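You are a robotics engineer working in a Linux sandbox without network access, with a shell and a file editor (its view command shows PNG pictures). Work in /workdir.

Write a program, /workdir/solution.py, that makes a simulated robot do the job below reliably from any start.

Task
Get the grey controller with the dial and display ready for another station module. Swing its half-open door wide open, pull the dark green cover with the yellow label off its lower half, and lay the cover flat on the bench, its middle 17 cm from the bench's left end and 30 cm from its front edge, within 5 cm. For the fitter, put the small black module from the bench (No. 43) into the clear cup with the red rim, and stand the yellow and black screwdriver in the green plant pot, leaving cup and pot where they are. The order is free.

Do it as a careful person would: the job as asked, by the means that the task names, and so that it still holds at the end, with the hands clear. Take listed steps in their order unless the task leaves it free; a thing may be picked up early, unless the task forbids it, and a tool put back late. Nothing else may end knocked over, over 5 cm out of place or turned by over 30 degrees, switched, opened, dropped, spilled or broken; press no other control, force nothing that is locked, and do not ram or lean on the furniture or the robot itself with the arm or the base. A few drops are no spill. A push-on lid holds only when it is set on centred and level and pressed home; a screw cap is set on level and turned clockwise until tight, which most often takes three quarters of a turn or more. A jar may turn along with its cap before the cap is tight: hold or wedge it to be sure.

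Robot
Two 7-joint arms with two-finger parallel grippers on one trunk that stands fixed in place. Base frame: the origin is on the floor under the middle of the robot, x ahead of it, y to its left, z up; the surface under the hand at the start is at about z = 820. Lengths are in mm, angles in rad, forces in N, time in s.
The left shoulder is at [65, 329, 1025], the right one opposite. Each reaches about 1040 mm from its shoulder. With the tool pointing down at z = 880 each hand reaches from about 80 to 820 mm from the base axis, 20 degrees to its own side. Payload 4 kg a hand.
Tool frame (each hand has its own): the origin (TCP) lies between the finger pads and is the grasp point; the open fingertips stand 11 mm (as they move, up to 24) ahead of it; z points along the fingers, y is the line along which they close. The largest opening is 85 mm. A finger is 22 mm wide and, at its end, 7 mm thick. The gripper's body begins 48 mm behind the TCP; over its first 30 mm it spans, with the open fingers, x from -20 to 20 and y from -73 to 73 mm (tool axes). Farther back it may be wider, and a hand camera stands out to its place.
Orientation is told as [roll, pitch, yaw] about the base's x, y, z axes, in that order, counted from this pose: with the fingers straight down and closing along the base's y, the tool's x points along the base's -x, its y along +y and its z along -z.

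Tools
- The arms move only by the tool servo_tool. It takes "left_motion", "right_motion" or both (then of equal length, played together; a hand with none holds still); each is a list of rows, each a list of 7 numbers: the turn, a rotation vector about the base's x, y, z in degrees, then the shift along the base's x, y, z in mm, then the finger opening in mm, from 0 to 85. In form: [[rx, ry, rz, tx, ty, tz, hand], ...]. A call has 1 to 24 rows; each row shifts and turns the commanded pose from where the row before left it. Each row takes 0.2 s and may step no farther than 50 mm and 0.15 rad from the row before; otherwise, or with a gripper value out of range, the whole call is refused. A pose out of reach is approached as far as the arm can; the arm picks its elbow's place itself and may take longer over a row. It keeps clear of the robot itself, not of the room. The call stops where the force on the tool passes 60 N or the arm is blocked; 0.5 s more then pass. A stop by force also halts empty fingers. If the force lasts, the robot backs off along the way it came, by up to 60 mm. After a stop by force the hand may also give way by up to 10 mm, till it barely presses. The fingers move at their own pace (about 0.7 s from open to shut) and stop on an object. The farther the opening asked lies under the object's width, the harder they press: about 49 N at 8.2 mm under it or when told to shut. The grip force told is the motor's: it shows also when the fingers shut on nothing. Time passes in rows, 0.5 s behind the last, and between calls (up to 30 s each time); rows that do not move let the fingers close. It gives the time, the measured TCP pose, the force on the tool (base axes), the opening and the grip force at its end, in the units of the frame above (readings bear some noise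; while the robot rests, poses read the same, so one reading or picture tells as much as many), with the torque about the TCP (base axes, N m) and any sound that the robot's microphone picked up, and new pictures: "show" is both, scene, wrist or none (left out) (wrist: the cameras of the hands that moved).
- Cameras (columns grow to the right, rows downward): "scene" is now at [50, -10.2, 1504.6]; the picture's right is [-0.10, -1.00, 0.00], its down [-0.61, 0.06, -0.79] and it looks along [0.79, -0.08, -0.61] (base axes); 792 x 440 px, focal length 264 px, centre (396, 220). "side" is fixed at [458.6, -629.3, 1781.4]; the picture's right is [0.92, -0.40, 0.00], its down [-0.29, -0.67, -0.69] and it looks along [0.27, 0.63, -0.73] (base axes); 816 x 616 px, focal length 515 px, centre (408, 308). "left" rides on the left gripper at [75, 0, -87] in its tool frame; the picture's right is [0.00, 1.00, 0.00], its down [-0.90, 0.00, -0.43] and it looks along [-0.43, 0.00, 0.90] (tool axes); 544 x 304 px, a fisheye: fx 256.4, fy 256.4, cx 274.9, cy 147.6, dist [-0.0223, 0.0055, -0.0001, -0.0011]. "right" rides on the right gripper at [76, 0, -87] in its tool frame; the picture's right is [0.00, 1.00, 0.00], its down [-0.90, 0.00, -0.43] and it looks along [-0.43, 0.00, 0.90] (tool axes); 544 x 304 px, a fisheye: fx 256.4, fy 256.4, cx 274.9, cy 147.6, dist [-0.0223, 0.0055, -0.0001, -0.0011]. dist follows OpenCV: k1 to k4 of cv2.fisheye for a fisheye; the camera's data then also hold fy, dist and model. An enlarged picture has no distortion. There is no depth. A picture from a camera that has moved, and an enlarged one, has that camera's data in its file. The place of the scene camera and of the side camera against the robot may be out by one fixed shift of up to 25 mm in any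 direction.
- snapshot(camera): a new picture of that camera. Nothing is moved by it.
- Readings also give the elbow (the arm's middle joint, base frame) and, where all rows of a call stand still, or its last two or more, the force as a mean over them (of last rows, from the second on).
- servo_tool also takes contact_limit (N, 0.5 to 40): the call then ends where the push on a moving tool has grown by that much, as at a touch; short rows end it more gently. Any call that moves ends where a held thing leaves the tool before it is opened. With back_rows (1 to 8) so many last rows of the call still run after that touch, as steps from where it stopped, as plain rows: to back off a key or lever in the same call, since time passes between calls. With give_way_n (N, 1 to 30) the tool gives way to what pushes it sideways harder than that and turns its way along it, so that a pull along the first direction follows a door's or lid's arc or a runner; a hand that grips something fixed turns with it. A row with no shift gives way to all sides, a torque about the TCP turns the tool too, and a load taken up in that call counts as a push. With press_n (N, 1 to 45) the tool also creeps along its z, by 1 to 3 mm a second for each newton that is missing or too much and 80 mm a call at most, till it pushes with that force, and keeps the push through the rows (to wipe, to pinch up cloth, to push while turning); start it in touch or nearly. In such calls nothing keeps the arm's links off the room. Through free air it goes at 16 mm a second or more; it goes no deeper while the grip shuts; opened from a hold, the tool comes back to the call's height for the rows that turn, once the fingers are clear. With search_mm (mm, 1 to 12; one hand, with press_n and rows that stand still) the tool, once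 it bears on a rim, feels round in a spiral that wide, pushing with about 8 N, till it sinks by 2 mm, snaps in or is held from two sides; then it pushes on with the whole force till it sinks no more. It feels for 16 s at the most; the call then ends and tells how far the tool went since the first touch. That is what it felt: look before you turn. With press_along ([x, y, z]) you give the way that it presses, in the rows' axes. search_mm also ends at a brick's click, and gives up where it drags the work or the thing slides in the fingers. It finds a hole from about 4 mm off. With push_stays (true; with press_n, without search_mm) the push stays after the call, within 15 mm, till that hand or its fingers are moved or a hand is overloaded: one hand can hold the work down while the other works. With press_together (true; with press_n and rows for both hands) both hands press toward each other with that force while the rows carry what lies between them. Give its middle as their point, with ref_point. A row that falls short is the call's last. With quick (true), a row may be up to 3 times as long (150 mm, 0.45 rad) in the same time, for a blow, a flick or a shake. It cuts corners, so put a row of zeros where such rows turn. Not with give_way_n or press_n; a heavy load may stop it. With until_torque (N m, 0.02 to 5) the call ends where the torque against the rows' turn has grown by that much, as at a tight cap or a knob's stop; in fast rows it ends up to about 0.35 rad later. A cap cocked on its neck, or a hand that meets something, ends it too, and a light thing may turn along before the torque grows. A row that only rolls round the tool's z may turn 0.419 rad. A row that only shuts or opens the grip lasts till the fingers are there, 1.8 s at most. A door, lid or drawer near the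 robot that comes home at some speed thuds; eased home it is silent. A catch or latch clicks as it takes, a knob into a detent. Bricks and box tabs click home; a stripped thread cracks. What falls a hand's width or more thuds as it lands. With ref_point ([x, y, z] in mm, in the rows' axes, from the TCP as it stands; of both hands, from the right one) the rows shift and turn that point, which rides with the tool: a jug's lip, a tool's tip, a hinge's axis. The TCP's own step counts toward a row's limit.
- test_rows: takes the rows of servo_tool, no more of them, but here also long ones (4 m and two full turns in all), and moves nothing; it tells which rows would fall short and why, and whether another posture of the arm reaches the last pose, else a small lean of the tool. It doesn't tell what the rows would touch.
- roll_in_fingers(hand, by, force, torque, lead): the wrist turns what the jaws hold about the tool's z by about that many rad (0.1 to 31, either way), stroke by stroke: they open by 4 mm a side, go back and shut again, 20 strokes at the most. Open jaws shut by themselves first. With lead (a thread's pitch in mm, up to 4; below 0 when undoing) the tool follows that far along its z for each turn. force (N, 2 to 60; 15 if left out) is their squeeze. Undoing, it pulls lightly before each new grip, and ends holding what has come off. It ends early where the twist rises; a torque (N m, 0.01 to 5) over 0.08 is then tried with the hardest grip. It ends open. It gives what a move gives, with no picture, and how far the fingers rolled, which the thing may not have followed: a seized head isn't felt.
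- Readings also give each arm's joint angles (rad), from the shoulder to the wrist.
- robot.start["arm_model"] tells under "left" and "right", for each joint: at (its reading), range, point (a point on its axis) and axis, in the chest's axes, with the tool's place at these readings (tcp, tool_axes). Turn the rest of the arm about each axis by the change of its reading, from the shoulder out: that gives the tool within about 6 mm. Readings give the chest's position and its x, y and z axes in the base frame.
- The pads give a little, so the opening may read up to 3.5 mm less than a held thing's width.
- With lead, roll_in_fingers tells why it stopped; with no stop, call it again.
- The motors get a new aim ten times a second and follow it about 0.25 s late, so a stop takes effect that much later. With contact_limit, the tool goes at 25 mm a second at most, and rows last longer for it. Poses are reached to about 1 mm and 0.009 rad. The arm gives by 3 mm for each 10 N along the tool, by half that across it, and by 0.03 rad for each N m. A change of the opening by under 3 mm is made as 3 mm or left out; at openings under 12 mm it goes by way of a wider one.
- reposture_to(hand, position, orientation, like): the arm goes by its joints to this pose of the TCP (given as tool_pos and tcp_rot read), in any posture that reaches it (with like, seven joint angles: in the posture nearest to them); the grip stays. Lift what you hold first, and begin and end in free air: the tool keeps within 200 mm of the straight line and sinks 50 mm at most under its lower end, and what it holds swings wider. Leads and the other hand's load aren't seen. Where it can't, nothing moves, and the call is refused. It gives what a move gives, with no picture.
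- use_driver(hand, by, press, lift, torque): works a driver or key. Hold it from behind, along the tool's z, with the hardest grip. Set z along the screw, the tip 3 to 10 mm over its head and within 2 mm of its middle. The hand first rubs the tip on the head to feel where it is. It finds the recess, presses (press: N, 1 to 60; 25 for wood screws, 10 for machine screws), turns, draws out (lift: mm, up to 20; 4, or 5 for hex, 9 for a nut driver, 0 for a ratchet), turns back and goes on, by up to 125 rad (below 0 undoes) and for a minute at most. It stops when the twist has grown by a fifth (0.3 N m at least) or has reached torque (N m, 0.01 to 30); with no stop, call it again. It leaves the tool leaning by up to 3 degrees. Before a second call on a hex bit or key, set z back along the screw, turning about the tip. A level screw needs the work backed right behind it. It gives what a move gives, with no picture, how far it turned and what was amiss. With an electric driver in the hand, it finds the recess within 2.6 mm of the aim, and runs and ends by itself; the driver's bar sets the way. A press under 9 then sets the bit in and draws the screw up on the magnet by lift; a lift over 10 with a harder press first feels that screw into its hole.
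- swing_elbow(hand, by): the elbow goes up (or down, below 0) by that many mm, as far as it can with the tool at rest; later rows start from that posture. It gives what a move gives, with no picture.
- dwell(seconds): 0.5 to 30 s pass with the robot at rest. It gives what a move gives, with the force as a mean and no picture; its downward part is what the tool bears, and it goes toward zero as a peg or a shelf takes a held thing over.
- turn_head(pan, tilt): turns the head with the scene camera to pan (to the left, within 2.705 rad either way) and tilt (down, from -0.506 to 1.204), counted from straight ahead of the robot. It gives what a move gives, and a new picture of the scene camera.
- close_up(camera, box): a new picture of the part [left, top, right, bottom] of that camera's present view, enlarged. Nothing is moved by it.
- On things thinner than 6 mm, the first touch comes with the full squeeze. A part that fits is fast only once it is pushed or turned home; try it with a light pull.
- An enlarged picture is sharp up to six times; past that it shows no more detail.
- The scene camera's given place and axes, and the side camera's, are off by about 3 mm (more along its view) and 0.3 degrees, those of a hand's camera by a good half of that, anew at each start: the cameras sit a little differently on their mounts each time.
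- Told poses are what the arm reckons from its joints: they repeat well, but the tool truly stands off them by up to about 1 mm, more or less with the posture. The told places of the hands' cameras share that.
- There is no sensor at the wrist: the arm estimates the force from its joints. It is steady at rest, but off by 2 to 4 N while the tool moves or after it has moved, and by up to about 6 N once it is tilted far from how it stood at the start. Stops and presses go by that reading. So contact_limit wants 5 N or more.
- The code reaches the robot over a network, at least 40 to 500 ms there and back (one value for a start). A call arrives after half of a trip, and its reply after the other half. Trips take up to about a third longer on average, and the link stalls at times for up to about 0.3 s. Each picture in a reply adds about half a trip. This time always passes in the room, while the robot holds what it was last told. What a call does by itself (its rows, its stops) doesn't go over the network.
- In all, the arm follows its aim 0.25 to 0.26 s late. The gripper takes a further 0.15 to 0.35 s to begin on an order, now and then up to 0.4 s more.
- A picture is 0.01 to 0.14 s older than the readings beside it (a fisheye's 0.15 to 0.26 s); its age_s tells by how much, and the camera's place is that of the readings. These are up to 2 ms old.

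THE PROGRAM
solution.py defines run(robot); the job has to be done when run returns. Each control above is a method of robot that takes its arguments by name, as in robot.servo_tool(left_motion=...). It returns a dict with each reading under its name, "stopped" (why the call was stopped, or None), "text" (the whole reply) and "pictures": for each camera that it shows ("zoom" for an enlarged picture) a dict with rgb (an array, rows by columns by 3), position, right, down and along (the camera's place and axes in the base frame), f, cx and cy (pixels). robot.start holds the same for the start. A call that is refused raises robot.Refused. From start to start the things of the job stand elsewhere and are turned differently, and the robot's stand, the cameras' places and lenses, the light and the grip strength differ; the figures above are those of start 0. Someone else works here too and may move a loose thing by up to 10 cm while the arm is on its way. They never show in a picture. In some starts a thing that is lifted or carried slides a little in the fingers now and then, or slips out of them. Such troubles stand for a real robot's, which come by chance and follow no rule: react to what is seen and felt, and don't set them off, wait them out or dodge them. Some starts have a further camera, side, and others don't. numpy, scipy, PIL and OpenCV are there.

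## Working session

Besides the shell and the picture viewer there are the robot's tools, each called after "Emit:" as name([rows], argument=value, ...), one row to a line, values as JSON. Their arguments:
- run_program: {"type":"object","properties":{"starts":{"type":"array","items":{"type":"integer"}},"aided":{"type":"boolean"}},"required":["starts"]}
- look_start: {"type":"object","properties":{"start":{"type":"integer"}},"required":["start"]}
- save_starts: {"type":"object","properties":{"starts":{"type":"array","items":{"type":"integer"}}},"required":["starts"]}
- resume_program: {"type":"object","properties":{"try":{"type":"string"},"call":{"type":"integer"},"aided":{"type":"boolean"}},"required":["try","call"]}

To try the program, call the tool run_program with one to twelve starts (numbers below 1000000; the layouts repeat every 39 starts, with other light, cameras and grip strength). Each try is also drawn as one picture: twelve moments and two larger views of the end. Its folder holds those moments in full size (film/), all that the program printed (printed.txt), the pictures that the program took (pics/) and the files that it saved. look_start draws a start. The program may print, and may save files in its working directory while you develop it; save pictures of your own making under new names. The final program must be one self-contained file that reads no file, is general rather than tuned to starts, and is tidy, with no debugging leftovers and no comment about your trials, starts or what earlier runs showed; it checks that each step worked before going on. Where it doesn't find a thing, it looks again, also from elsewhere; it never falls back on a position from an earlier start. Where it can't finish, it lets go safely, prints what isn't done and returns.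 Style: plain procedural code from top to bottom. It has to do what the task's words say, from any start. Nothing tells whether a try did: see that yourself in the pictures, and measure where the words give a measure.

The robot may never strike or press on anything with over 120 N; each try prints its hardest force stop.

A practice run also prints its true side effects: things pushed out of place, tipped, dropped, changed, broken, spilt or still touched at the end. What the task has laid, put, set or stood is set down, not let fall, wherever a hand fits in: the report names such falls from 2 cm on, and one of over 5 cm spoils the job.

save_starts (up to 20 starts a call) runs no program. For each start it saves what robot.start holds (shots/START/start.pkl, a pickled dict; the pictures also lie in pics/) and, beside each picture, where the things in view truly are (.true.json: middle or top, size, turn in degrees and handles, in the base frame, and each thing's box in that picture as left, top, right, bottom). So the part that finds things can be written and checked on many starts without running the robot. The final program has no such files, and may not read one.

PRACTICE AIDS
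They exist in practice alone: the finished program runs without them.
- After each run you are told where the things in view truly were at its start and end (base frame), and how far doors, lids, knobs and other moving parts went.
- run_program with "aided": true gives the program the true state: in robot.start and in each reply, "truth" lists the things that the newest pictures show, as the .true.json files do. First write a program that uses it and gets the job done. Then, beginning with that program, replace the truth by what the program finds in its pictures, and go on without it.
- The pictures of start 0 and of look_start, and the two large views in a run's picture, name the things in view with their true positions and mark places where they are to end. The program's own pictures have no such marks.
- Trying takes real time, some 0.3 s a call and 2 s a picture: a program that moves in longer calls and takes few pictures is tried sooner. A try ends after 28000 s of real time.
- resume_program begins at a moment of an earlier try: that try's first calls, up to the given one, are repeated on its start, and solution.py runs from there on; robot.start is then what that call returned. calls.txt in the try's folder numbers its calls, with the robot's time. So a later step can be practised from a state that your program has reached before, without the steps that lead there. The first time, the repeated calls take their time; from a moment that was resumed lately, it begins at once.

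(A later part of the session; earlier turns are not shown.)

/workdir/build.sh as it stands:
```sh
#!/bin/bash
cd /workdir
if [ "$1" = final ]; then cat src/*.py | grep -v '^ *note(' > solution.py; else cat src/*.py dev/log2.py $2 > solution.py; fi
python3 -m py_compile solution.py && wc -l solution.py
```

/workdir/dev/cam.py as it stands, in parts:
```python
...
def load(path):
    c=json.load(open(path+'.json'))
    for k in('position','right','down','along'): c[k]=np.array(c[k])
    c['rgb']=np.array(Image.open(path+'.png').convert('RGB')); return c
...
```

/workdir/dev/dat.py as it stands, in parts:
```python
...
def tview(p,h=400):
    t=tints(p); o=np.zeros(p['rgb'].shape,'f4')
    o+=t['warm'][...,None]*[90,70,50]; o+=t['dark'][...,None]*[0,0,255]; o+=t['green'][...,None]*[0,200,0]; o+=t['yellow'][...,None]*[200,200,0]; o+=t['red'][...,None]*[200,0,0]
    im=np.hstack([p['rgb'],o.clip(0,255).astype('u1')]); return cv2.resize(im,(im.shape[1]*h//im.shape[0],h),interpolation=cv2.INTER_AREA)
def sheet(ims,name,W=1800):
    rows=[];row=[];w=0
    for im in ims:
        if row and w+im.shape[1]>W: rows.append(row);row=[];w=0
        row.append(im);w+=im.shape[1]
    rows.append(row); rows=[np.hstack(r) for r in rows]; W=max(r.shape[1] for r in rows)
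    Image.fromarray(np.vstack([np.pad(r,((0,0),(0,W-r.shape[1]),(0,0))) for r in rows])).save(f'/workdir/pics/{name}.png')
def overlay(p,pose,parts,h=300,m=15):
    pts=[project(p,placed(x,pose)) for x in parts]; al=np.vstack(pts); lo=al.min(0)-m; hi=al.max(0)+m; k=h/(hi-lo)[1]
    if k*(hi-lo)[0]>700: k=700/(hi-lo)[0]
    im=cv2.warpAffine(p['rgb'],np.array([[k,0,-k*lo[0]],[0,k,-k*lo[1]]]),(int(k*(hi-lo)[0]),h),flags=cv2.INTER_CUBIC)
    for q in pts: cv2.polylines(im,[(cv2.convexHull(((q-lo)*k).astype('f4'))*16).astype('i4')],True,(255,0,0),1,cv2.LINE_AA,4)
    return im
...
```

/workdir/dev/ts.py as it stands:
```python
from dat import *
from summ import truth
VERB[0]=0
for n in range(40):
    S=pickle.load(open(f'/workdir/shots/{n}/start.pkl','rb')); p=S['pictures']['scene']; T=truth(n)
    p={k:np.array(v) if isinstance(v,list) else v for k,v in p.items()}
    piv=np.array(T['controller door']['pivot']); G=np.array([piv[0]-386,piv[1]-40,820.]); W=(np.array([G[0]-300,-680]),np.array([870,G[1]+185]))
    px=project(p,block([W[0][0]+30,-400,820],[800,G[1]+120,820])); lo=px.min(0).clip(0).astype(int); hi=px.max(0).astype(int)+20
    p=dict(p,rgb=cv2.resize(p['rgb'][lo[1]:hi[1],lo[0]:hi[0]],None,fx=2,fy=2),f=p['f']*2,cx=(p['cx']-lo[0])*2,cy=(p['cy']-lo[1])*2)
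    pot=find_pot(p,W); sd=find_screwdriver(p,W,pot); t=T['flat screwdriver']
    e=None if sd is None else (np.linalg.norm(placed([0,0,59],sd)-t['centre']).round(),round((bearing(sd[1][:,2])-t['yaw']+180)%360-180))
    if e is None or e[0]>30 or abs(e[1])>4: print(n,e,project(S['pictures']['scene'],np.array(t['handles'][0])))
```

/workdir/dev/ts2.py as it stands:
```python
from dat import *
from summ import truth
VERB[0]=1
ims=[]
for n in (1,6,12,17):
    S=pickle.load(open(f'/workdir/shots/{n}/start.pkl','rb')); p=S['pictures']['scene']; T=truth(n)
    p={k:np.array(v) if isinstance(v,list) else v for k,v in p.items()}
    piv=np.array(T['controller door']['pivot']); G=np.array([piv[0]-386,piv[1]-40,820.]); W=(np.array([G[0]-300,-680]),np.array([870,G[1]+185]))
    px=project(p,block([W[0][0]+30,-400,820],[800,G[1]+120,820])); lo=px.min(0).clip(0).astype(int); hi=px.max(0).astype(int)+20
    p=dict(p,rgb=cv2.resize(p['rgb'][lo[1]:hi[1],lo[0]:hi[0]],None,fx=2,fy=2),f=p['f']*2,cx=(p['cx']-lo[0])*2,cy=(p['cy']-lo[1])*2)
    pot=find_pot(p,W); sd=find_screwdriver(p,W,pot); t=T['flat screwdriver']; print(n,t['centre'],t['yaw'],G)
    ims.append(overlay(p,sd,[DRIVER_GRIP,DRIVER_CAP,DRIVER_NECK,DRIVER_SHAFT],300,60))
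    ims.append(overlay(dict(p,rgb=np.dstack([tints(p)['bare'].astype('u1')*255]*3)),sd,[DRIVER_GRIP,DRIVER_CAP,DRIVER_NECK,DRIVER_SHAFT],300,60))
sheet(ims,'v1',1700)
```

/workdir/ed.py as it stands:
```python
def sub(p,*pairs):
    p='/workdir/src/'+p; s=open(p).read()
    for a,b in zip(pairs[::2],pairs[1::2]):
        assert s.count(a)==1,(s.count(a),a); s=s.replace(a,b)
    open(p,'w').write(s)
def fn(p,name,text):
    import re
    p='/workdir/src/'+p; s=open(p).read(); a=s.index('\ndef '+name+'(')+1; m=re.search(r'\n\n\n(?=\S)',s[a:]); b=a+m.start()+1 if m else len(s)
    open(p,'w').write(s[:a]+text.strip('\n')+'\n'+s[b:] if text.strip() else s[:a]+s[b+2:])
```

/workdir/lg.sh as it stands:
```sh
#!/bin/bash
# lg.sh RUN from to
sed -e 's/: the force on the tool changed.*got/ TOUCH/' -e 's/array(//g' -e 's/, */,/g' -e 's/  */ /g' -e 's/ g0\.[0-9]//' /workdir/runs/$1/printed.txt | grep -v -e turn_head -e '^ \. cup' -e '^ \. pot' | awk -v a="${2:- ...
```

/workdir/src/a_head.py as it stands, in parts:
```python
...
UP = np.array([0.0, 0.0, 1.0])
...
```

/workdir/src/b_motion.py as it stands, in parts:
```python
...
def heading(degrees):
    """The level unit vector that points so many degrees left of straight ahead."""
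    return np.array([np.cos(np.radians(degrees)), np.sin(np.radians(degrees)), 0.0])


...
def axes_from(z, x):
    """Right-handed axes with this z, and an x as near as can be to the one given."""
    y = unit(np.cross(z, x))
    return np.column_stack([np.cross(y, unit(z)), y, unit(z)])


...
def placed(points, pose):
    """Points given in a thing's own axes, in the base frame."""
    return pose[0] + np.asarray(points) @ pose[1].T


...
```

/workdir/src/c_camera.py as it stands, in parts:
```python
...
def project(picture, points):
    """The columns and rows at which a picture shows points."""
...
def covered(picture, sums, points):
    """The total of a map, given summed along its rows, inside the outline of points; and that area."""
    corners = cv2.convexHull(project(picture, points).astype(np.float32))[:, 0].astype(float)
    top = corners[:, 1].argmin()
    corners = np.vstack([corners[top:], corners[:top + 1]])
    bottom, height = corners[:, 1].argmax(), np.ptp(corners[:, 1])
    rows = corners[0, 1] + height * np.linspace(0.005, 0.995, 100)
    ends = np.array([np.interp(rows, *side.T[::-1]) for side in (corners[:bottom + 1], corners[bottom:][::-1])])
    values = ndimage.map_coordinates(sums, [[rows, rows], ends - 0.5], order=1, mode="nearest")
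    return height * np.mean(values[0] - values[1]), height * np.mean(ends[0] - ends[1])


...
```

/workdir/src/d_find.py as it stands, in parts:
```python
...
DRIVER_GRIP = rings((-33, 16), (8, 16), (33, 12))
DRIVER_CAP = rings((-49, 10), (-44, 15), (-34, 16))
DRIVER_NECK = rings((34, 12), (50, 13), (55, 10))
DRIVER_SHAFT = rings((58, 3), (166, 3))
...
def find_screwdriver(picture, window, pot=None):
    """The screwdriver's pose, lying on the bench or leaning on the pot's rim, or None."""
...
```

```bash
cd /workdir/dev && sed -i 's/for n in (1,6,12,17)/for n in (13,15)/; s/300,60/300,110/g' ts2.py && python3 -W ignore ts2.py
```

```text
      . pot [0.8]
      . driver [319.5 -28.1 835.5] [0.7 0.7 0.6 1.8] [0.9 0.8]
13 [344.0, -64.0, 835.0] -47.0 [540. 170. 820.]
      . pot [0.4]
      . driver [251.9  25.1 835.5] [0.6 0.7 0.7 2.7] [0.8 0.8]
15 [308.0, 47.0, 835.0] 4.0 [490.  70. 820.]
```

View /workdir/pics/v1.png

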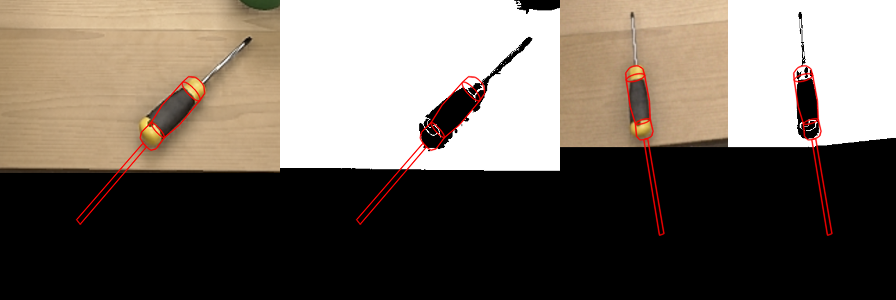

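```bash
cd /workdir && python3 - <<'E'
from ed import *
sub('c_camera.py','''[[rows, rows], ends - 0.5], order=1, mode="nearest")''','''[[rows, rows], np.clip(ends - 0.5, 0, sums.shape[1] - 1)], order=1)''')
E
cd dev && OMP_NUM_THREADS=1 python3 -W ignore ts.py; cd .. && ./build.sh dev
```

```text
1294 solution.py
```

Emit:
run_program(starts=[1,2,3,7,10,11], aided=true)

```text
start 1: the program ran to its end; ended at 286 s after 138 calls; force stops 0; side effects: none; picture: runs/011_start1/film.png
truly, at the start (base frame, mm): controller door middle [725.0, 99.0, 1277.0], turned to 80.0 degrees (shut 0.0, open 165.0); terminal cover middle [874.0, -80.0, 1224.0], turned -90.0 degrees; bench top top [565.0, -530.0, 820.0], turned -90.0 degrees; station module middle [613.0, 25.0, 837.0], turned -82.0 degrees; catch cup middle [596.0, 135.0, 868.0], turned 45.0 degrees; flat screwdriver middle [306.0, -97.0, 835.0], turned 21.0 degrees; plastic plant pot middle [430.0, -283.0, 880.0], turned 85.0 degrees; door latch middle [603.0, 84.0, 1258.0], turned to 0.0 degrees (shut 90.0, open 0.0); block battery middle [616.0, -299.0, 828.0], turned -70.0 degrees; sponge middle [330.0, -650.0, 836.0]
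truly, at the end (base frame, mm): controller door middle [839.0, 257.0, 1277.0], turned to 160.0 degrees (shut 0.0, open 165.0); terminal cover middle [485.0, 65.0, 829.0], turned -75.0 degrees; bench top top [565.0, -530.0, 820.0], turned -90.0 degrees; station module middle [597.0, 139.0, 841.0], turned 177.0 degrees; catch cup middle [597.0, 135.0, 868.0], turned 44.0 degrees; flat screwdriver middle [410.0, -320.0, 927.0], turned 58.0 degrees; plastic plant pot middle [429.0, -284.0, 880.0], turned 85.0 degrees; insulating tape middle [300.0, -850.0, 829.0], turned -90.0 degrees; sponge middle [330.0, -650.0, 836.0]; pipe offcut middle [500.0, -810.0, 828.0], turned -60.0 degrees; cross screwdriver middle [270.0, -1100.0, 835.0], turned -90.0 degrees; barbed elbow middle [487.0, -952.0, 831.0], turned -90.0 degrees
truly, parts that move: controller door turns from 0 (shut) to 165 (open) degrees: 80 at the start, 80 to 160 on the way, 160 at the end; door latch turns from 90 (shut) to 0 (open) degrees: 0 at the start, 0 to 0 on the way, 0 at the end; station one bleed lever turns from 0 (shut) to 90 (open) degrees: 0 at the start, 0 to 0 on the way, 0 at the end; station three bleed lever turns from 0 (shut) to 90 (open) degrees: 0 at the start, 0 to 0 on the way, 0 at the end; sprinkler riser with the green nozzle slides from 0 (shut) to 45 (open) mm: -0 at the start, -0 to -0 on the way, -0 at the end; drip timer door turns from 0 (shut) to 115 (open) degrees: 0 at the start, 0 to 0 on the way, 0 at the end; controller dial turns from 0 (shut) to 315 (open) degrees: 0 at the start, 0 to 0 on the way, 0 at the end; receiver antenna turns from 0 (shut) to 90 (open) degrees: 0 at the start, 0 to 0 on the way, 0 at the end

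start 2: the program ran to its end; ended at 285 s after 122 calls; force stops 0; side effects: none; picture: runs/011_start2/film.png
truly, at the start (base frame, mm): controller door middle [725.0, 149.0, 1277.0], turned to 80.0 degrees (shut 0.0, open 165.0); terminal cover middle [874.0, -30.0, 1224.0], turned -90.0 degrees; bench top top [565.0, -480.0, 820.0], turned -90.0 degrees; station module middle [613.0, 75.0, 837.0], turned -82.0 degrees; catch cup middle [489.0, -86.0, 868.0], turned 157.0 degrees; flat screwdriver middle [289.0, -230.0, 835.0], turned -90.0 degrees; plastic plant pot middle [602.0, -465.0, 880.0], turned -78.0 degrees; door latch middle [603.0, 134.0, 1258.0], turned to 0.0 degrees (shut 90.0, open 0.0); block battery middle [616.0, -249.0, 828.0], turned -70.0 degrees; sponge middle [330.0, -600.0, 836.0]
truly, at the end (base frame, mm): controller door middle [840.0, 307.0, 1277.0], turned to 160.6 degrees (shut 0.0, open 165.0); terminal cover middle [484.0, 117.0, 829.0], turned -90.0 degrees; bench top top [565.0, -480.0, 820.0], turned -90.0 degrees; station module middle [492.0, -82.0, 841.0], turned -172.0 degrees; catch cup middle [488.0, -83.0, 868.0], turned 157.0 degrees; flat screwdriver middle [646.0, -464.0, 930.0], turned 179.0 degrees; plastic plant pot middle [605.0, -465.0, 880.0], turned -78.0 degrees; insulating tape middle [300.0, -800.0, 829.0], turned -90.0 degrees; sponge middle [330.0, -600.0, 836.0]; cross screwdriver middle [270.0, -1050.0, 835.0], turned -90.0 degrees; barbed elbow middle [487.0, -902.0, 831.0], turned -90.0 degrees; pipe offcut middle [500.0, -760.0, 828.0], turned -60.0 degrees; barbed tee middle [487.0, -968.0, 831.0], turned -90.0 degrees
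truly, parts that move: controller door turns from 0 (shut) to 165 (open) degrees: 80 at the start, 80 to 160.6 on the way, 160.6 at the end; door latch turns from 90 (shut) to 0 (open) degrees: 0 at the start, 0 to 0 on the way, 0 at the end; power switch turns from -11 (shut) to 11 (open) degrees: -11 at the start, -11 to -11 on the way, -11 at the end; drip timer door turns from 0 (shut) to 115 (open) degrees: 0 at the start, 0 to 0 on the way, 0 at the end; program slider slides from 0 (shut) to 20 (open) mm: 0 at the start, 0 to 0 on the way, 0 at the end; next button slides from 0 (shut) to 2 (open) mm: -0 at the start, -0 to -0 on the way, -0 at the end; controller start button slides from 0 (shut) to 2 (open) mm: -0 at the start, -0 to -0 on the way, -0 at the end; plus button slides from 0 (shut) to 2 (open) mm: -0 at the start, -0 to -0 on the way, -0 at the end

start 3: the program ran to its end; ended at 415 s after 193 calls; force stops 0; side effects: none; picture: runs/011_start3/film.png
truly, at the start (base frame, mm): controller door middle [775.0, 199.0, 1277.0], turned to 80.0 degrees (shut 0.0, open 165.0); terminal cover middle [924.0, 20.0, 1224.0], turned -90.0 degrees; bench top top [615.0, -430.0, 820.0], turned -90.0 degrees; station module middle [663.0, 125.0, 837.0], turned -82.0 degrees; catch cup middle [659.0, 239.0, 868.0], turned 138.0 degrees; flat screwdriver middle [482.0, 83.0, 835.0], turned 83.0 degrees; plastic plant pot middle [529.0, -407.0, 880.0], turned 138.0 degrees; door latch middle [653.0, 184.0, 1258.0], turned to 0.0 degrees (shut 90.0, open 0.0); sponge middle [380.0, -550.0, 836.0]; block battery middle [666.0, -199.0, 828.0], turned -70.0 degrees
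truly, at the end (base frame, mm): controller door middle [890.0, 357.0, 1277.0], turned to 160.5 degrees (shut 0.0, open 165.0); terminal cover middle [540.0, 160.0, 829.0], turned -89.0 degrees; bench top top [615.0, -430.0, 820.0], turned -90.0 degrees; station module middle [655.0, 245.0, 841.0], turned 170.0 degrees; catch cup middle [658.0, 242.0, 868.0], turned 138.0 degrees; flat screwdriver middle [525.0, -367.0, 927.0], turned -87.0 degrees; plastic plant pot middle [529.0, -407.0, 880.0], turned 138.0 degrees; insulating tape middle [350.0, -750.0, 829.0], turned -90.0 degrees; cross screwdriver middle [320.0, -1000.0, 835.0], turned -90.0 degrees; sponge middle [380.0, -550.0, 836.0]; barbed elbow middle [537.0, -852.0, 831.0], turned -90.0 degrees
truly, parts that move: controller door turns from 0 (shut) to 165 (open) degrees: 80 at the start, 80 to 160.5 on the way, 160.5 at the end; door latch turns from 90 (shut) to 0 (open) degrees: 0 at the start, 0 to 0 on the way, 0 at the end; program slider slides from 0 (shut) to 20 (open) mm: 0 at the start, 0 to 0 on the way, 0 at the end; controller start button slides from 0 (shut) to 2 (open) mm: -0 at the start, -0 to -0 on the way, -0 at the end; next button slides from 0 (shut) to 2 (open) mm: -0 at the start, -0 to -0 on the way, -0 at the end; plus button slides from 0 (shut) to 2 (open) mm: -0 at the start, -0 to -0 on the way, -0 at the end; minus button slides from 0 (shut) to 2 (open) mm: -0 at the start, -0 to -0 on the way, -0 at the end; controller dial turns from 0 (shut) to 315 (open) degrees: 0 at the start, 0 to 0 on the way, 0 at the end

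start 7: the program ran to its end; ended at 260 s after 121 calls; force stops 0; side effects: none; picture: runs/011_start7/film.png
truly, at the start (base frame, mm): controller door middle [725.0, 149.0, 1277.0], turned to 80.0 degrees (shut 0.0, open 165.0); terminal cover middle [874.0, -30.0, 1224.0], turned -90.0 degrees; bench top top [565.0, -480.0, 820.0], turned -90.0 degrees; station module middle [613.0, 75.0, 837.0], turned -82.0 degrees; catch cup middle [533.0, -62.0, 868.0], turned -65.0 degrees; flat screwdriver middle [334.0, 39.0, 835.0], turned -37.0 degrees; plastic plant pot middle [483.0, -280.0, 880.0], turned 177.0 degrees; door latch middle [603.0, 134.0, 1258.0], turned to 0.0 degrees (shut 90.0, open 0.0); block battery middle [616.0, -249.0, 828.0], turned -70.0 degrees; sponge middle [330.0, -600.0, 836.0]
truly, at the end (base frame, mm): controller door middle [839.0, 307.0, 1277.0], turned to 160.2 degrees (shut 0.0, open 165.0); terminal cover middle [490.0, 113.0, 829.0], turned -90.0 degrees; bench top top [565.0, -480.0, 820.0], turned -90.0 degrees; station module middle [535.0, -56.0, 841.0], turned -173.0 degrees; catch cup middle [533.0, -59.0, 868.0], turned -66.0 degrees; flat screwdriver middle [500.0, -245.0, 926.0], turned -123.0 degrees; plastic plant pot middle [482.0, -281.0, 880.0], turned 177.0 degrees; insulating tape middle [300.0, -800.0, 829.0], turned -90.0 degrees; sponge middle [330.0, -600.0, 836.0]; cross screwdriver middle [270.0, -1050.0, 835.0], turned -90.0 degrees; barbed elbow middle [487.0, -902.0, 831.0], turned -90.0 degrees; pipe offcut middle [500.0, -760.0, 828.0], turned -60.0 degrees; barbed tee middle [487.0, -968.0, 831.0], turned -90.0 degrees
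truly, parts that move: controller door turns from 0 (shut) to 165 (open) degrees: 80 at the start, 80 to 160.2 on the way, 160.2 at the end; door latch turns from 90 (shut) to 0 (open) degrees: 0 at the start, 0 to 0 on the way, 0 at the end; station one bleed lever turns from 0 (shut) to 90 (open) degrees: 0 at the start, 0 to 0 on the way, 0 at the end; station three bleed lever turns from 0 (shut) to 90 (open) degrees: 0 at the start, 0 to 0 on the way, 0 at the end; drip timer door turns from 0 (shut) to 115 (open) degrees: 0 at the start, 0 to 0 on the way, 0 at the end; station three diaphragm stem slides from 0 (shut) to 6 (open) mm: -0 at the start, -0 to -0 on the way, -0 at the end; controller dial turns from 0 (shut) to 315 (open) degrees: 0 at the start, 0 to 0 on the way, 0 at the end; controller start button slides from 0 (shut) to 2 (open) mm: -0 at the start, -0 to -0 on the way, -0 at the end

start 10: the program ran to its end; ended at 376 s after 167 calls; force stops 0; side effects: none; picture: runs/011_start10/film.png
truly, at the start (base frame, mm): controller door middle [725.0, 149.0, 1277.0], turned to 80.0 degrees (shut 0.0, open 165.0); terminal cover middle [874.0, -30.0, 1224.0], turned -90.0 degrees; bench top top [565.0, -480.0, 820.0], turned -90.0 degrees; station module middle [613.0, 75.0, 837.0], turned -82.0 degrees; catch cup middle [670.0, -7.0, 868.0], turned 71.0 degrees; flat screwdriver middle [246.0, 42.0, 835.0], turned 120.0 degrees; plastic plant pot middle [471.0, -222.0, 880.0], turned 35.0 degrees; door latch middle [603.0, 134.0, 1258.0], turned to 0.0 degrees (shut 90.0, open 0.0); block battery middle [616.0, -249.0, 828.0], turned -70.0 degrees; sponge middle [330.0, -600.0, 836.0]
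truly, at the end (base frame, mm): controller door middle [841.0, 307.0, 1277.0], turned to 160.9 degrees (shut 0.0, open 165.0); terminal cover middle [460.0, 120.0, 829.0], turned -90.0 degrees; bench top top [565.0, -480.0, 820.0], turned -90.0 degrees; station module middle [674.0, 0.0, 841.0], turned -175.0 degrees; catch cup middle [675.0, -4.0, 868.0], turned 72.0 degrees; flat screwdriver middle [470.0, -183.0, 927.0], turned -89.0 degrees; plastic plant pot middle [471.0, -222.0, 880.0], turned 35.0 degrees; insulating tape middle [300.0, -800.0, 829.0], turned -90.0 degrees; sponge middle [330.0, -600.0, 836.0]; cross screwdriver middle [270.0, -1050.0, 835.0], turned -90.0 degrees; barbed elbow middle [487.0, -902.0, 831.0], turned -90.0 degrees; pipe offcut middle [500.0, -760.0, 828.0], turned -60.0 degrees; barbed tee middle [487.0, -968.0, 831.0], turned -90.0 degrees
truly, parts that move: controller door turns from 0 (shut) to 165 (open) degrees: 80 at the start, 80 to 160.9 on the way, 160.9 at the end; door latch turns from 90 (shut) to 0 (open) degrees: 0 at the start, 0 to 0 on the way, 0 at the end; program slider slides from 0 (shut) to 20 (open) mm: 0 at the start, 0 to 0 on the way, 0 at the end; controller start button slides from 0 (shut) to 2 (open) mm: -0 at the start, -0 to -0 on the way, -0 at the end; next button slides from 0 (shut) to 2 (open) mm: -0 at the start, -0 to -0 on the way, -0 at the end; controller dial turns from 0 (shut) to 315 (open) degrees: 0 at the start, 0 to 0 on the way, 0 at the end; plus button slides from 0 (shut) to 2 (open) mm: -0 at the start, -0 to -0 on the way, -0 at the end; minus button slides from 0 (shut) to 2 (open) mm: -0 at the start, -0 to -0 on the way, -0 at the end

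start 11: the program ran to its end; ended at 267 s after 117 calls; force stops 0; side effects: none; picture: runs/011_start11/film.png
truly, at the start (base frame, mm): controller door middle [725.0, 149.0, 1277.0], turned to 80.0 degrees (shut 0.0, open 165.0); terminal cover middle [874.0, -30.0, 1224.0], turned -90.0 degrees; bench top top [565.0, -480.0, 820.0], turned -90.0 degrees; station module middle [613.0, 75.0, 837.0], turned -82.0 degrees; catch cup middle [503.0, -99.0, 868.0], turned -27.0 degrees; flat screwdriver middle [344.0, 54.0, 835.0], turned 98.0 degrees; plastic plant pot middle [603.0, -389.0, 880.0], turned -51.0 degrees; door latch middle [603.0, 134.0, 1258.0], turned to 0.0 degrees (shut 90.0, open 0.0); block battery middle [616.0, -249.0, 828.0], turned -70.0 degrees; sponge middle [330.0, -600.0, 836.0]
truly, at the end (base frame, mm): controller door middle [839.0, 307.0, 1277.0], turned to 160.1 degrees (shut 0.0, open 165.0); terminal cover middle [486.0, 121.0, 829.0], turned -90.0 degrees; bench top top [565.0, -480.0, 820.0], turned -90.0 degrees; station module middle [500.0, -94.0, 841.0], turned 172.0 degrees; catch cup middle [500.0, -98.0, 868.0], turned -29.0 degrees; flat screwdriver middle [622.0, -423.0, 927.0], turned 122.0 degrees; plastic plant pot middle [603.0, -388.0, 880.0], turned -51.0 degrees; insulating tape middle [300.0, -800.0, 829.0], turned -90.0 degrees; sponge middle [330.0, -600.0, 836.0]; cross screwdriver middle [270.0, -1050.0, 835.0], turned -90.0 degrees; barbed elbow middle [487.0, -902.0, 831.0], turned -90.0 degrees; pipe offcut middle [500.0, -760.0, 828.0], turned -60.0 degrees; barbed tee middle [487.0, -968.0, 831.0], turned -90.0 degrees
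truly, parts that move: controller door turns from 0 (shut) to 165 (open) degrees: 80 at the start, 80 to 160.1 on the way, 160.1 at the end; door latch turns from 90 (shut) to 0 (open) degrees: 0 at the start, 0 to 0 on the way, 0 at the end; minus button slides from 0 (shut) to 2 (open) mm: -0 at the start, -0 to -0 on the way, -0 at the end; controller dial turns from 0 (shut) to 315 (open) degrees: 0 at the start, 0 to 0 on the way, 0 at the end; controller start button slides from 0 (shut) to 2 (open) mm: -0 at the start, -0 to -0 on the way, -0 at the end; program slider slides from 0 (shut) to 20 (open) mm: 0 at the start, 0 to 0 on the way, 0 at the end; next button slides from 0 (shut) to 2 (open) mm: -0 at the start, -0 to -0 on the way, -0 at the end; plus button slides from 0 (shut) to 2 (open) mm: -0 at the start, -0 to -0 on the way, -0 at the end
```

```bash
cd /workdir; python3 ev.py '011_*'; grep -h INHAND runs/011_start2/printed.txt | uniq | head -20
```

```text
011_start1 D23 M37 S62 S78 C105 n=138 ['All done.'] cup3 pot4 scr5 mod7 cov2 | 10:refused 13:dq0.87 14:dq0.87 15:dq0.79 71:left
011_start10 D26 M40 S63 C90 M113 M125 M137 M149 n=167 ['Not done: put the module into the cup'] cup3 pot2 scr5 mod199 cov2 | 11:refused 13:refused 15:refused 102:leftthud 103:left 103:dq1.69
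011_start11 D19 M33 S56 C84 n=117 ['All done.'] cup4 pot3 scr6 mod11 cov4 | 
011_start2 D26 M40 S63 C89 n=122 ['All done.'] cup3 pot1 scr5 mod7 cov4 | 11:refused 13:refused
011_start3 D23 M37 S60 S88 S98 S108 C122 S149 S159 S169 S179 n=193 ['Not done: stand the screwdriver in the pot'] cup8 pot6 scr185 mod7 cov5 | 10:refused 12:refused 62:noplan
011_start7 D20 M35 S60 C87 n=121 ['All done.'] cup4 pot5 scr5 mod7 cov4 | 10:refused
  INHAND module [-0. -3. 36.]
  INHAND module [-1. -3. 35.]
  INHAND module [-1. -2. 35.]
  INHAND module [-1. -2. 36.]
  INHAND screwdriver [-56.   1.  28.]
  INHAND screwdriver [-54.  -0.  33.]
  INHAND screwdriver [-54.  -1.  33.]
  INHAND screwdriver [-55.  -1.  33.]
  INHAND screwdriver [-52.  -1.  35.]
  INHAND cover [19.  2. 19.]
  INHAND cover [20.  1. 20.]
```

View /workdir/runs/011_start10/film.png

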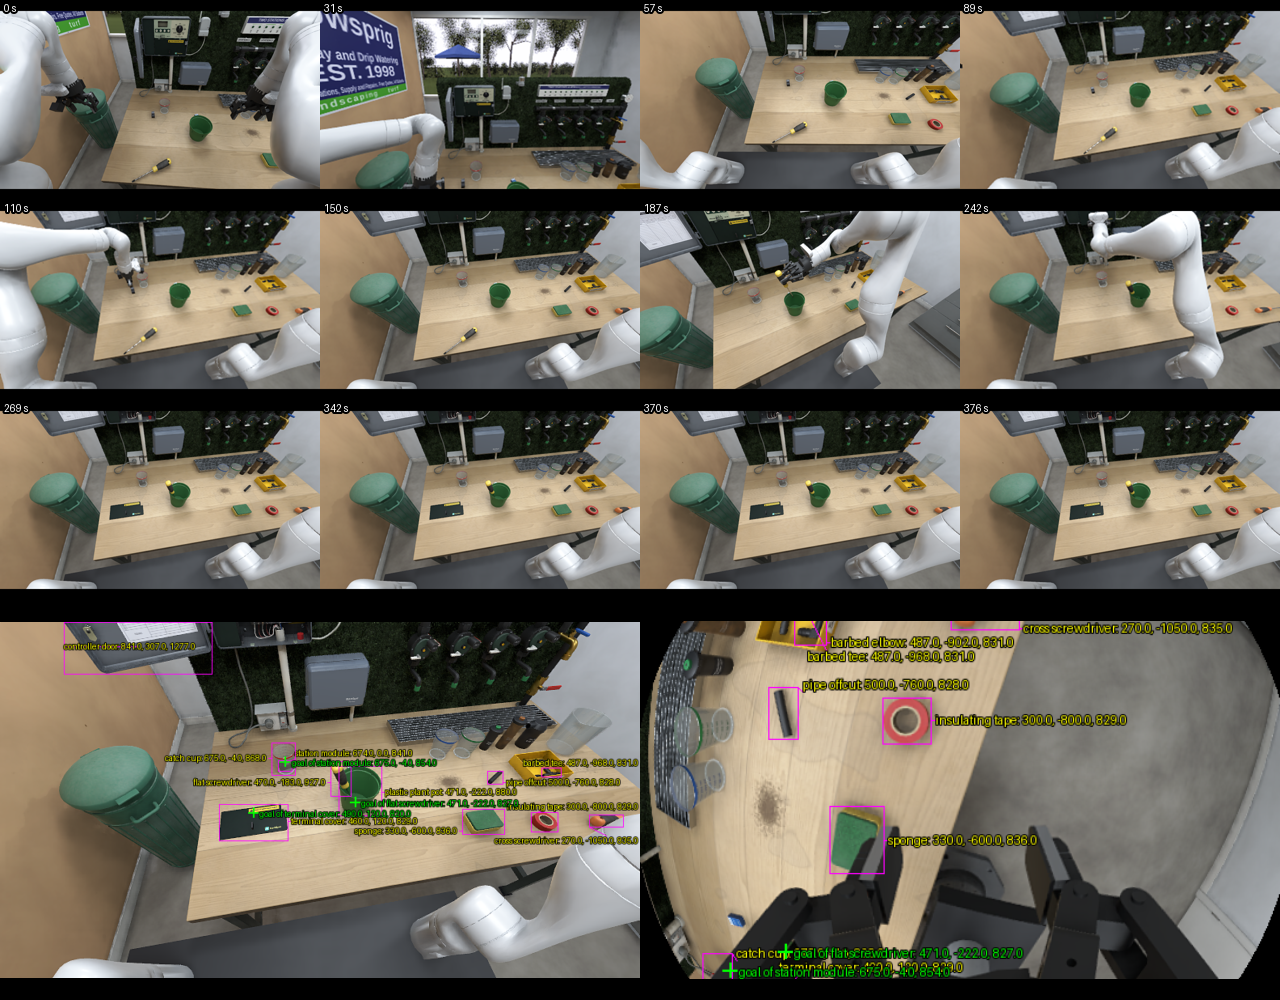

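```bash
cd /workdir && ./lg.sh 011_start10 98 123 | cut -c1-200; echo; ./lg.sh 011_start3 60 96 | cut -c1-200
```

```text
 [98] 238.0 servo r p[855.9,-30.6,1202.7] w29.9 F[-2.4,-1.8,0.1] stopped in row 10 (right hand) TOUCH 
 [99] 239.0 servo r p[855.0,-29.6,1201.8] w29.9 F[-0.6,-1.3,1.2] 
 [100] 240.7 servo r p[854.8,-27.8,1201.9] w5.6 g39.5 F[1.8,1.4,0.4] 
 T terminal cover [852.0,-35.0,1223.0] -83.0 88 
 [101] 242.5 servo r p[832.3,-32.6,1201.5] w6.8 g40.1 F[6.5,-2.8,0.1] ['heard: pop']
 T terminal cover [460.0,120.0,829.0] -90.0 0 
 [102] 246.4 servo r p[462.9,120.1,1079.2] w0.0 g33.3 F[0.4,0.3,1.6] stopped in row 13 (right hand): the held thing left the tool; the commanded pose is now the measured one ['heard: thud']
== lay_cover -> None 27
== cover_is_laid
 [103] 247.9 repos r p[462.6,120.1,1079.8] w0.0 g33.1 F[1.4,-0.2,1.5] dq 1.69 stopped (right hand): the held thing left the tool; the commanded pose is now the measured one 
 [104] 253.7 repos r p[566.0,20.2,1084.2] w0.0 g32.7 F[0.5,-0.1,-0.3] dq 0.04 
 [105] 258.3 repos r p[689.4,-479.2,1165.0] w0.0 g33.2 F[0.8,-0.3,1.6] dq 0.01 
 [106] 261.8 repos r p[212.5,-786.7,1142.6] w0.0 g33.0 F[1.3,0.1,-0.5] dq 0.05 
 [108] close_up scene
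 [110] close_up scene
 SEEN cup [672. -4. 867.5] ERR [-3. 0. -0.5]
 SEEN pot [ 469. -220.7 880. ] ERR [-2. 1.3 0. ]
 . driver [ 467.89 -158.86 978.09] [0.38 0.62 0.43] [0.81 0.49]
 SEEN screwdriver [ 469.1 -178.9 922.6] ERR [-0.9 4.1 -4.4]
 SEEN cover [459.4 120.9 829. ] ERR [-0.6 0.9 0. ]
== cover_is_laid -> True 30
== door_is_open
 . door 161.0
== door_is_open -> True 30
== module_is_in_cup
 [112] close_up scene
 SEEN cup [672. -4. 867.5] ERR [-3. 0. -0.5]
 SEEN pot [ 469. -220.7 880. ] ERR [-2. 1.3 0. ]
 . driver [ 467.86 -158.82 978.1 ] [0.38 0.62 0.43] [0.81 0.49]
 SEEN screwdriver [ 469.1 -178.8 922.6] ERR [-0.9 4.2 -4.4]
 . module [ 572.48 -198.52 842. ] [(434,[0.92])),(415,[0.85])),(393,[ 0.89,-0.5 ]))] 0.2
 [113] close_up scene
 . module [ 581.28 -198.72 831. ] [(10232,[0.93])),(10980,[0.96])),(10042,[ 0.92,-0.5 ]))] 0.24
 SEEN module [ 581.3 -198.7 831. ] ERR [ -92.7 -198.7 -10. ]
== module_is_in_cup -> False 32
== put_module_in_cup
 . choose 504 ('right',9.9,17.6,[ 0.17,0.82,-0.21,0.91,0.15,1.6 ,-0.01]))
 [114] 278.6 repos r p[637.6,-254.1,1085.8] w0.0 g33.0 F[1.4,-0.9,-0.5] dq 0.01 
 [115] 280.2 repos r p[603.4,-190.9,963.5] w0.0 g33.1 F[-1.2,-1.8,2.0] dq 0.01 
 . choose 1 ('right',9.9,16.1,[ 0.17,0.82,-0.2 ,0.91,0.15,1.6 ,-0.01]))
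 [116] 282.2 servo r p[603.4,-191.0,963.5] w55.3 F[-0.9,-1.7,2.0] 
 . choose 1 ('right',0,6.2,[ 0.17,0.82,-0.2 ,0.92,0.15,1.59,-0.01]))
 [117] 283.6 servo r p[595.3,-194.4,914.3] w55.3 F[1.3,-1.1,0.8] 
 [118] snapshot right
 [119] close_up right
 . module [ 426.76 -183.27 842. ] [(0,[0.])),(0,[0.])),(0,[0.,0.]))] 0.1
 [120] 286.1 servo r p[606.9,-190.1,983.2] w55.3 F[-1.0,1.5,1.5] 
== put_module_in_cup -> None 35
== module_is_in_cup
 [121] 290.0 repos r p[451.3,-533.2,1131.2] w55.3 F[-1.0,-0.5,0.4] dq 0.03 
 [122] 292.6 repos r p[212.5,-786.8,1142.4] w55.3 F[1.1,-1.3,1.8] dq 0.05 

 [60] close_up scene
 SEEN cup [649.8 240. 867.5] ERR [-8.2 -2. -0.5]
 SEEN pot [ 526.5 -405. 880. ] ERR [-2.5 2. 0. ]
 . driver [469.97 24.78 835.5 ] [0.73 0.21 0.26 2.32] [0.61 0.63]
 SEEN screwdriver [475.1 83.6 835.5] ERR [-6.9 0.6 0.5]
== screwdriver_is_in_pot -> False 16
== stand_screwdriver_in_pot
 . choose 238 ('right',0.8,12.9,[ 0.92,0.63,0.38,1.29,-0.23,1.26,-2.2 ]))
 [61] 151.5 repos r p[545.5,-151.3,1166.9] w85.2 F[0.5,-1.8,-1.4] dq 0.02 
 [62] 154.1 repos r p[469.9,24.7,955.2] w85.2 F[0.5,-0.9,-0.1] dq 0.01 
 . choose 1 None
 [63] 159.1 repos r p[462.1,-234.5,1127.7] w85.2 F[-0.3,0.2,-2.9] dq 0.05 
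 [64] 162.9 repos r p[213.2,-786.1,1142.3] w85.2 F[1.3,0.3,-0.6] dq 0.05 
 . choose 211 ('right',4.1,12.5,[-0.24,0.58,-0.86,1.81,-0.02,0.63,1.03]))
 [65] 169.4 repos r p[485.6,-192.4,1142.6] w85.2 F[-1.1,-1.9,-2.7] dq 0.02 
 [66] 170.5 repos r p[474.2,-134.2,1120.6] w85.2 F[-1.6,-1.9,-2.0] dq 0.01 
 [67] 173.2 repos r p[463.9,-37.2,942.2] w85.2 F[-0.4,-1.7,-0.8] dq 0.02 
 . choose 1 ('right',4.1,10.5,[-0.25,0.58,-0.88,1.81,0. ,0.63,1.01]))
 [68] 174.7 servo r p[464.0,-37.4,942.4] w62.0 F[-0.5,-1.7,-0.7] 
 . choose 1 ('right',0,6.4,[-0.25,0.58,-0.88,1.81,0. ,0.63,1.01]))
 [69] 175.9 servo r p[467.1,-11.6,900.4] w62.3 F[-0.6,-2.3,-1.1] 
 [70] snapshot right
 . driver [474.63 23.37 835.5 ] [0.91 0.87 0.61 1.66] [0.92 0.77]
 SEEN screwdriver [482.6 81.8 835.5] ERR [ 0.6 -1.2 0.5]
 [71] 177.6 servo r p[471.3,-0.9,877.4] w62.3 F[0.1,-2.0,-0.5] 
 [72] 180.0 servo r p[474.5,16.3,848.2] w62.3 F[-1.2,-1.5,-2.2] 
 [73] 182.1 servo r p[474.5,16.2,848.4] w33.2 g38.3 F[-0.9,-1.4,-2.5] 
 T flat screwdriver [480.0,82.0,869.0] 84.0 2 
 [74] 183.3 servo r p[473.0,15.6,883.2] w33.2 g37.8 F[-0.4,-1.2,-3.1] 
 INHAND screwdriver [51. -2. 45.]
 . choose 38 ('right',1.0,7.3,[-0.01,0.69,-0.72,1.81,0.06,0.45,0.88]))
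 T flat screwdriver [545.0,-188.0,1113.0] 55.0 21 
 [75] 188.9 servo r p[510.8,-244.0,1132.3] w33.2 g37.9 F[-0.5,-0.6,-2.9] 
 INHAND screwdriver [52. -1. 45.]
 T flat screwdriver [544.0,-351.0,1067.0] -48.0 67 
 [76] 194.3 servo r p[525.3,-339.6,1131.9] w33.2 g38.5 F[-1.8,0.9,-4.1] 
 INHAND screwdriver [52. -2. 45.]
 T flat screwdriver [529.0,-369.0,1064.0] -87.0 68 
 [77] 195.9 servo r p[528.3,-355.6,1132.1] w33.2 g37.8 F[-1.8,-0.4,-4.8] 
 INHAND screwdriver [52. -1. 46.]
 [79] close_up scene
 SEEN pot [ 522.5 -404.4 880. ] ERR [-6.5 2.6 0. ]
 T flat screwdriver [525.0,-369.0,966.0] -87.0 68 
 [80] 199.0 servo r p[524.1,-355.7,1033.4] w33.2 g38.4 F[-1.2,-1.9,-3.7] 
 INHAND screwdriver [52. -1. 45.]
 T flat screwdriver [525.0,-368.0,927.0] -87.0 69 
 [81] 202.0 servo r p[523.5,-354.7,995.2] w33.2 g38.7 F[-1.4,-0.6,-1.4] stopped in row 12 (right hand) TOUCH 
 INHAND screwdriver [53. -1. 45.]
 [82] 203.4 servo r p[523.5,-354.7,995.2] w39.1 F[-1.4,-0.6,-1.6] 
 [83] 204.9 servo r p[523.5,-354.7,995.2] w70.1 F[-1.3,-0.6,-1.6] 
 [84] 207.7 servo r p[522.8,-401.5,1125.6] w70.1 F[-1.1,-1.7,-3.2] 
== stand_screwdriver_in_pot -> None 24
== screwdriver_is_in_pot
 [85] 210.9 repos r p[500.8,-491.7,1128.6] w70.1 F[-0.4,1.0,-1.1] dq 0.01 
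 [86] 213.5 repos r p[212.0,-786.9,1143.0] w70.1 F[1.5,0.3,-0.8] dq 0.05 
 [88] close_up scene
 SEEN cup [649.8 240. 867.5] ERR [-8.2 -2. -0.5]
 SEEN pot [ 527.2 -405.2 880. ] ERR [-1.8 1.8 0. ]
 . driver [ 651.08 -426.8 835.5 ] [0.62 0.48 0.46 0.37] [0.58 0.68]
 SEEN screwdriver [ 709.2 -436.7 835.5] ERR [184.2 -69.7 -91.5]
== screwdriver_is_in_pot -> False 26
== stand_screwdriver_in_pot
 . choose 238 ('right',3.1,37.4,[-0.02,0.77,0.32,1.02,-0.22,1.38,0.13]))
 [89] 222.0 repos r p[572.7,-496.1,1103.5] w70.1 F[-1.2,-1.7,-1.5] dq 0.01 
 [90] 223.8 repos r p[651.1,-426.7,954.8] w70.1 F[0.5,-1.0,-0.2] dq 0.02 
 . choose 1 ('right',3.1,21.1,[-0.03,0.77,0.3 ,1.02,-0.21,1.38,0.12]))
 [91] 225.0 servo r p[651.3,-426.6,955.0] w62.0 F[0.3,-1.0,-0.3] 
 . choose 1 ('right',0,9.5,[-0.03,0.77,0.3 ,1.02,-0.21,1.38,0.12]))
 [92] 226.2 servo r p[650.8,-426.3,905.3] w62.0 F[0.9,-0.7,-1.2] 
 [93] snapshot right
 [94] 227.7 servo r p[650.5,-426.6,976.4] w62.0 F[0.5,0.7,-0.8] 
== stand_screwdriver_in_pot -> None 29
== screwdriver_is_in_pot
 [95] 231.2 repos r p[405.7,-702.5,1129.9] w62.0 F[2.2,1.1,-1.6] dq 0.00 
 [96] 233.2 repos r p[213.0,-786.4,1143.3] w62.0 F[2.1,1.1,-0.6] dq 0.03 
```

```bash
cd /workdir/dev && cat >> dat.py <<'E'
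def pk(run,pat): return [pickle.load(open(f,'rb')) for f in sorted(glob.glob(f'/workdir/runs/{run}/{pat}*.pkl'))]
DP=[DRIVER_GRIP,DRIVER_CAP,DRIVER_NECK,DRIVER_SHAFT]
def true_sd(t):
    d=heading(t['yaw'])*np.cos(np.radians(t['tilt']))-UP*np.sin(np.radians(t['tilt'])) if t.get('tilt') else heading(t['yaw'])
    return np.array(t['centre'])-59*d, axes_from(d,UP)
E
cat > t1.py <<'E'
from dat import *
d=pk('011_start3','find_screwdriver_088')[0]; p=d['p']
_f=fit_outline
R=[]
def fit_outline(*a):
    r=_f(*a); print(r[0][0],r[1],r[2]); R.append(r[0]); return r
import dat; dat.fit_outline=fit_outline
r=find_screwdriver(p,*d['a'])
t=true_sd(d['T']['flat screwdriver'])
px=project(p,t[0]).astype(int); tv=tview(p,p['rgb'].shape[0]); W=p['rgb'].shape[1]
sheet([overlay(p,x,DP,300,30) for x in R+[t]]+[cv2.resize(tv[px[1]-50:px[1]+100,W+px[0]-75:W+px[0]+75],(300,300))],'v1')
E
python3 -W ignore t1.py
```

```text
[ 653.7 -434.6  835.5] 683.0172390079508 [ 0.7  0.4  0.5 -0. ]
[ 651.2 -426.7  835.5] 698.9853619805767 [0.6 0.5 0.5 0.4]
[ 651.1 -426.8  835.5] 698.9904046349178 [0.6 0.5 0.5 0.4]
[ 653.7 -434.7  835.5] 683.0234965603335 [0.7 0.4 0.5 0. ]
[ 514.2 -341.3  976. ] 664.6735296359252 [0.5 0.2 0.3]
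      . driver [ 651.1 -426.8  835.5] [0.6 0.5 0.5 0.4] [0.6 0.7]
```

View /workdir/pics/v1.png

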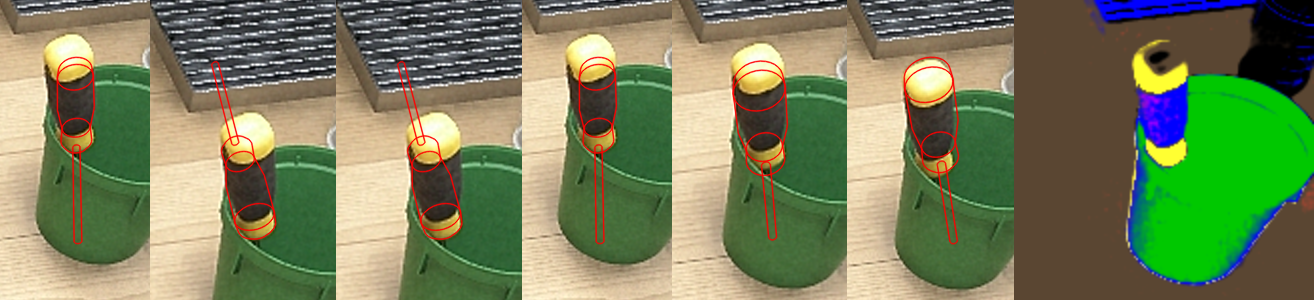

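```bash
cd /workdir/dev && cat > t2.py <<'E'
from dat import *
d=pk('011_start3','find_screwdriver_088')[0]; p=d['p']
t=true_sd(d['T']['flat screwdriver'])
px=project(p,placed([0,0,-45],t)).astype(int)
print(p['rgb'][px[1]-20:px[1]+14:3,px[0]]); print(p['rgb'][px[1],px[0]-40:px[0]+20:5])
E
python3 -W ignore t2.py | tr -d '\n'
```

```text
[[237 233 232] [140 122  93] [146 127  98] [132 110  83] [153 133  96] [255 255 180] [253 255 218] [250 250 241] [249 254 215] [250 255 222] [255 252 175] [236 205  93]][[218 189 149] [206 177 137] [197 167 130] [215 188 147] [200 173 136] [203 175 138] [255 248 158] [249 252 204] [252 252 238] [255 255 226] [253 255 194] [204 175 134]]
```

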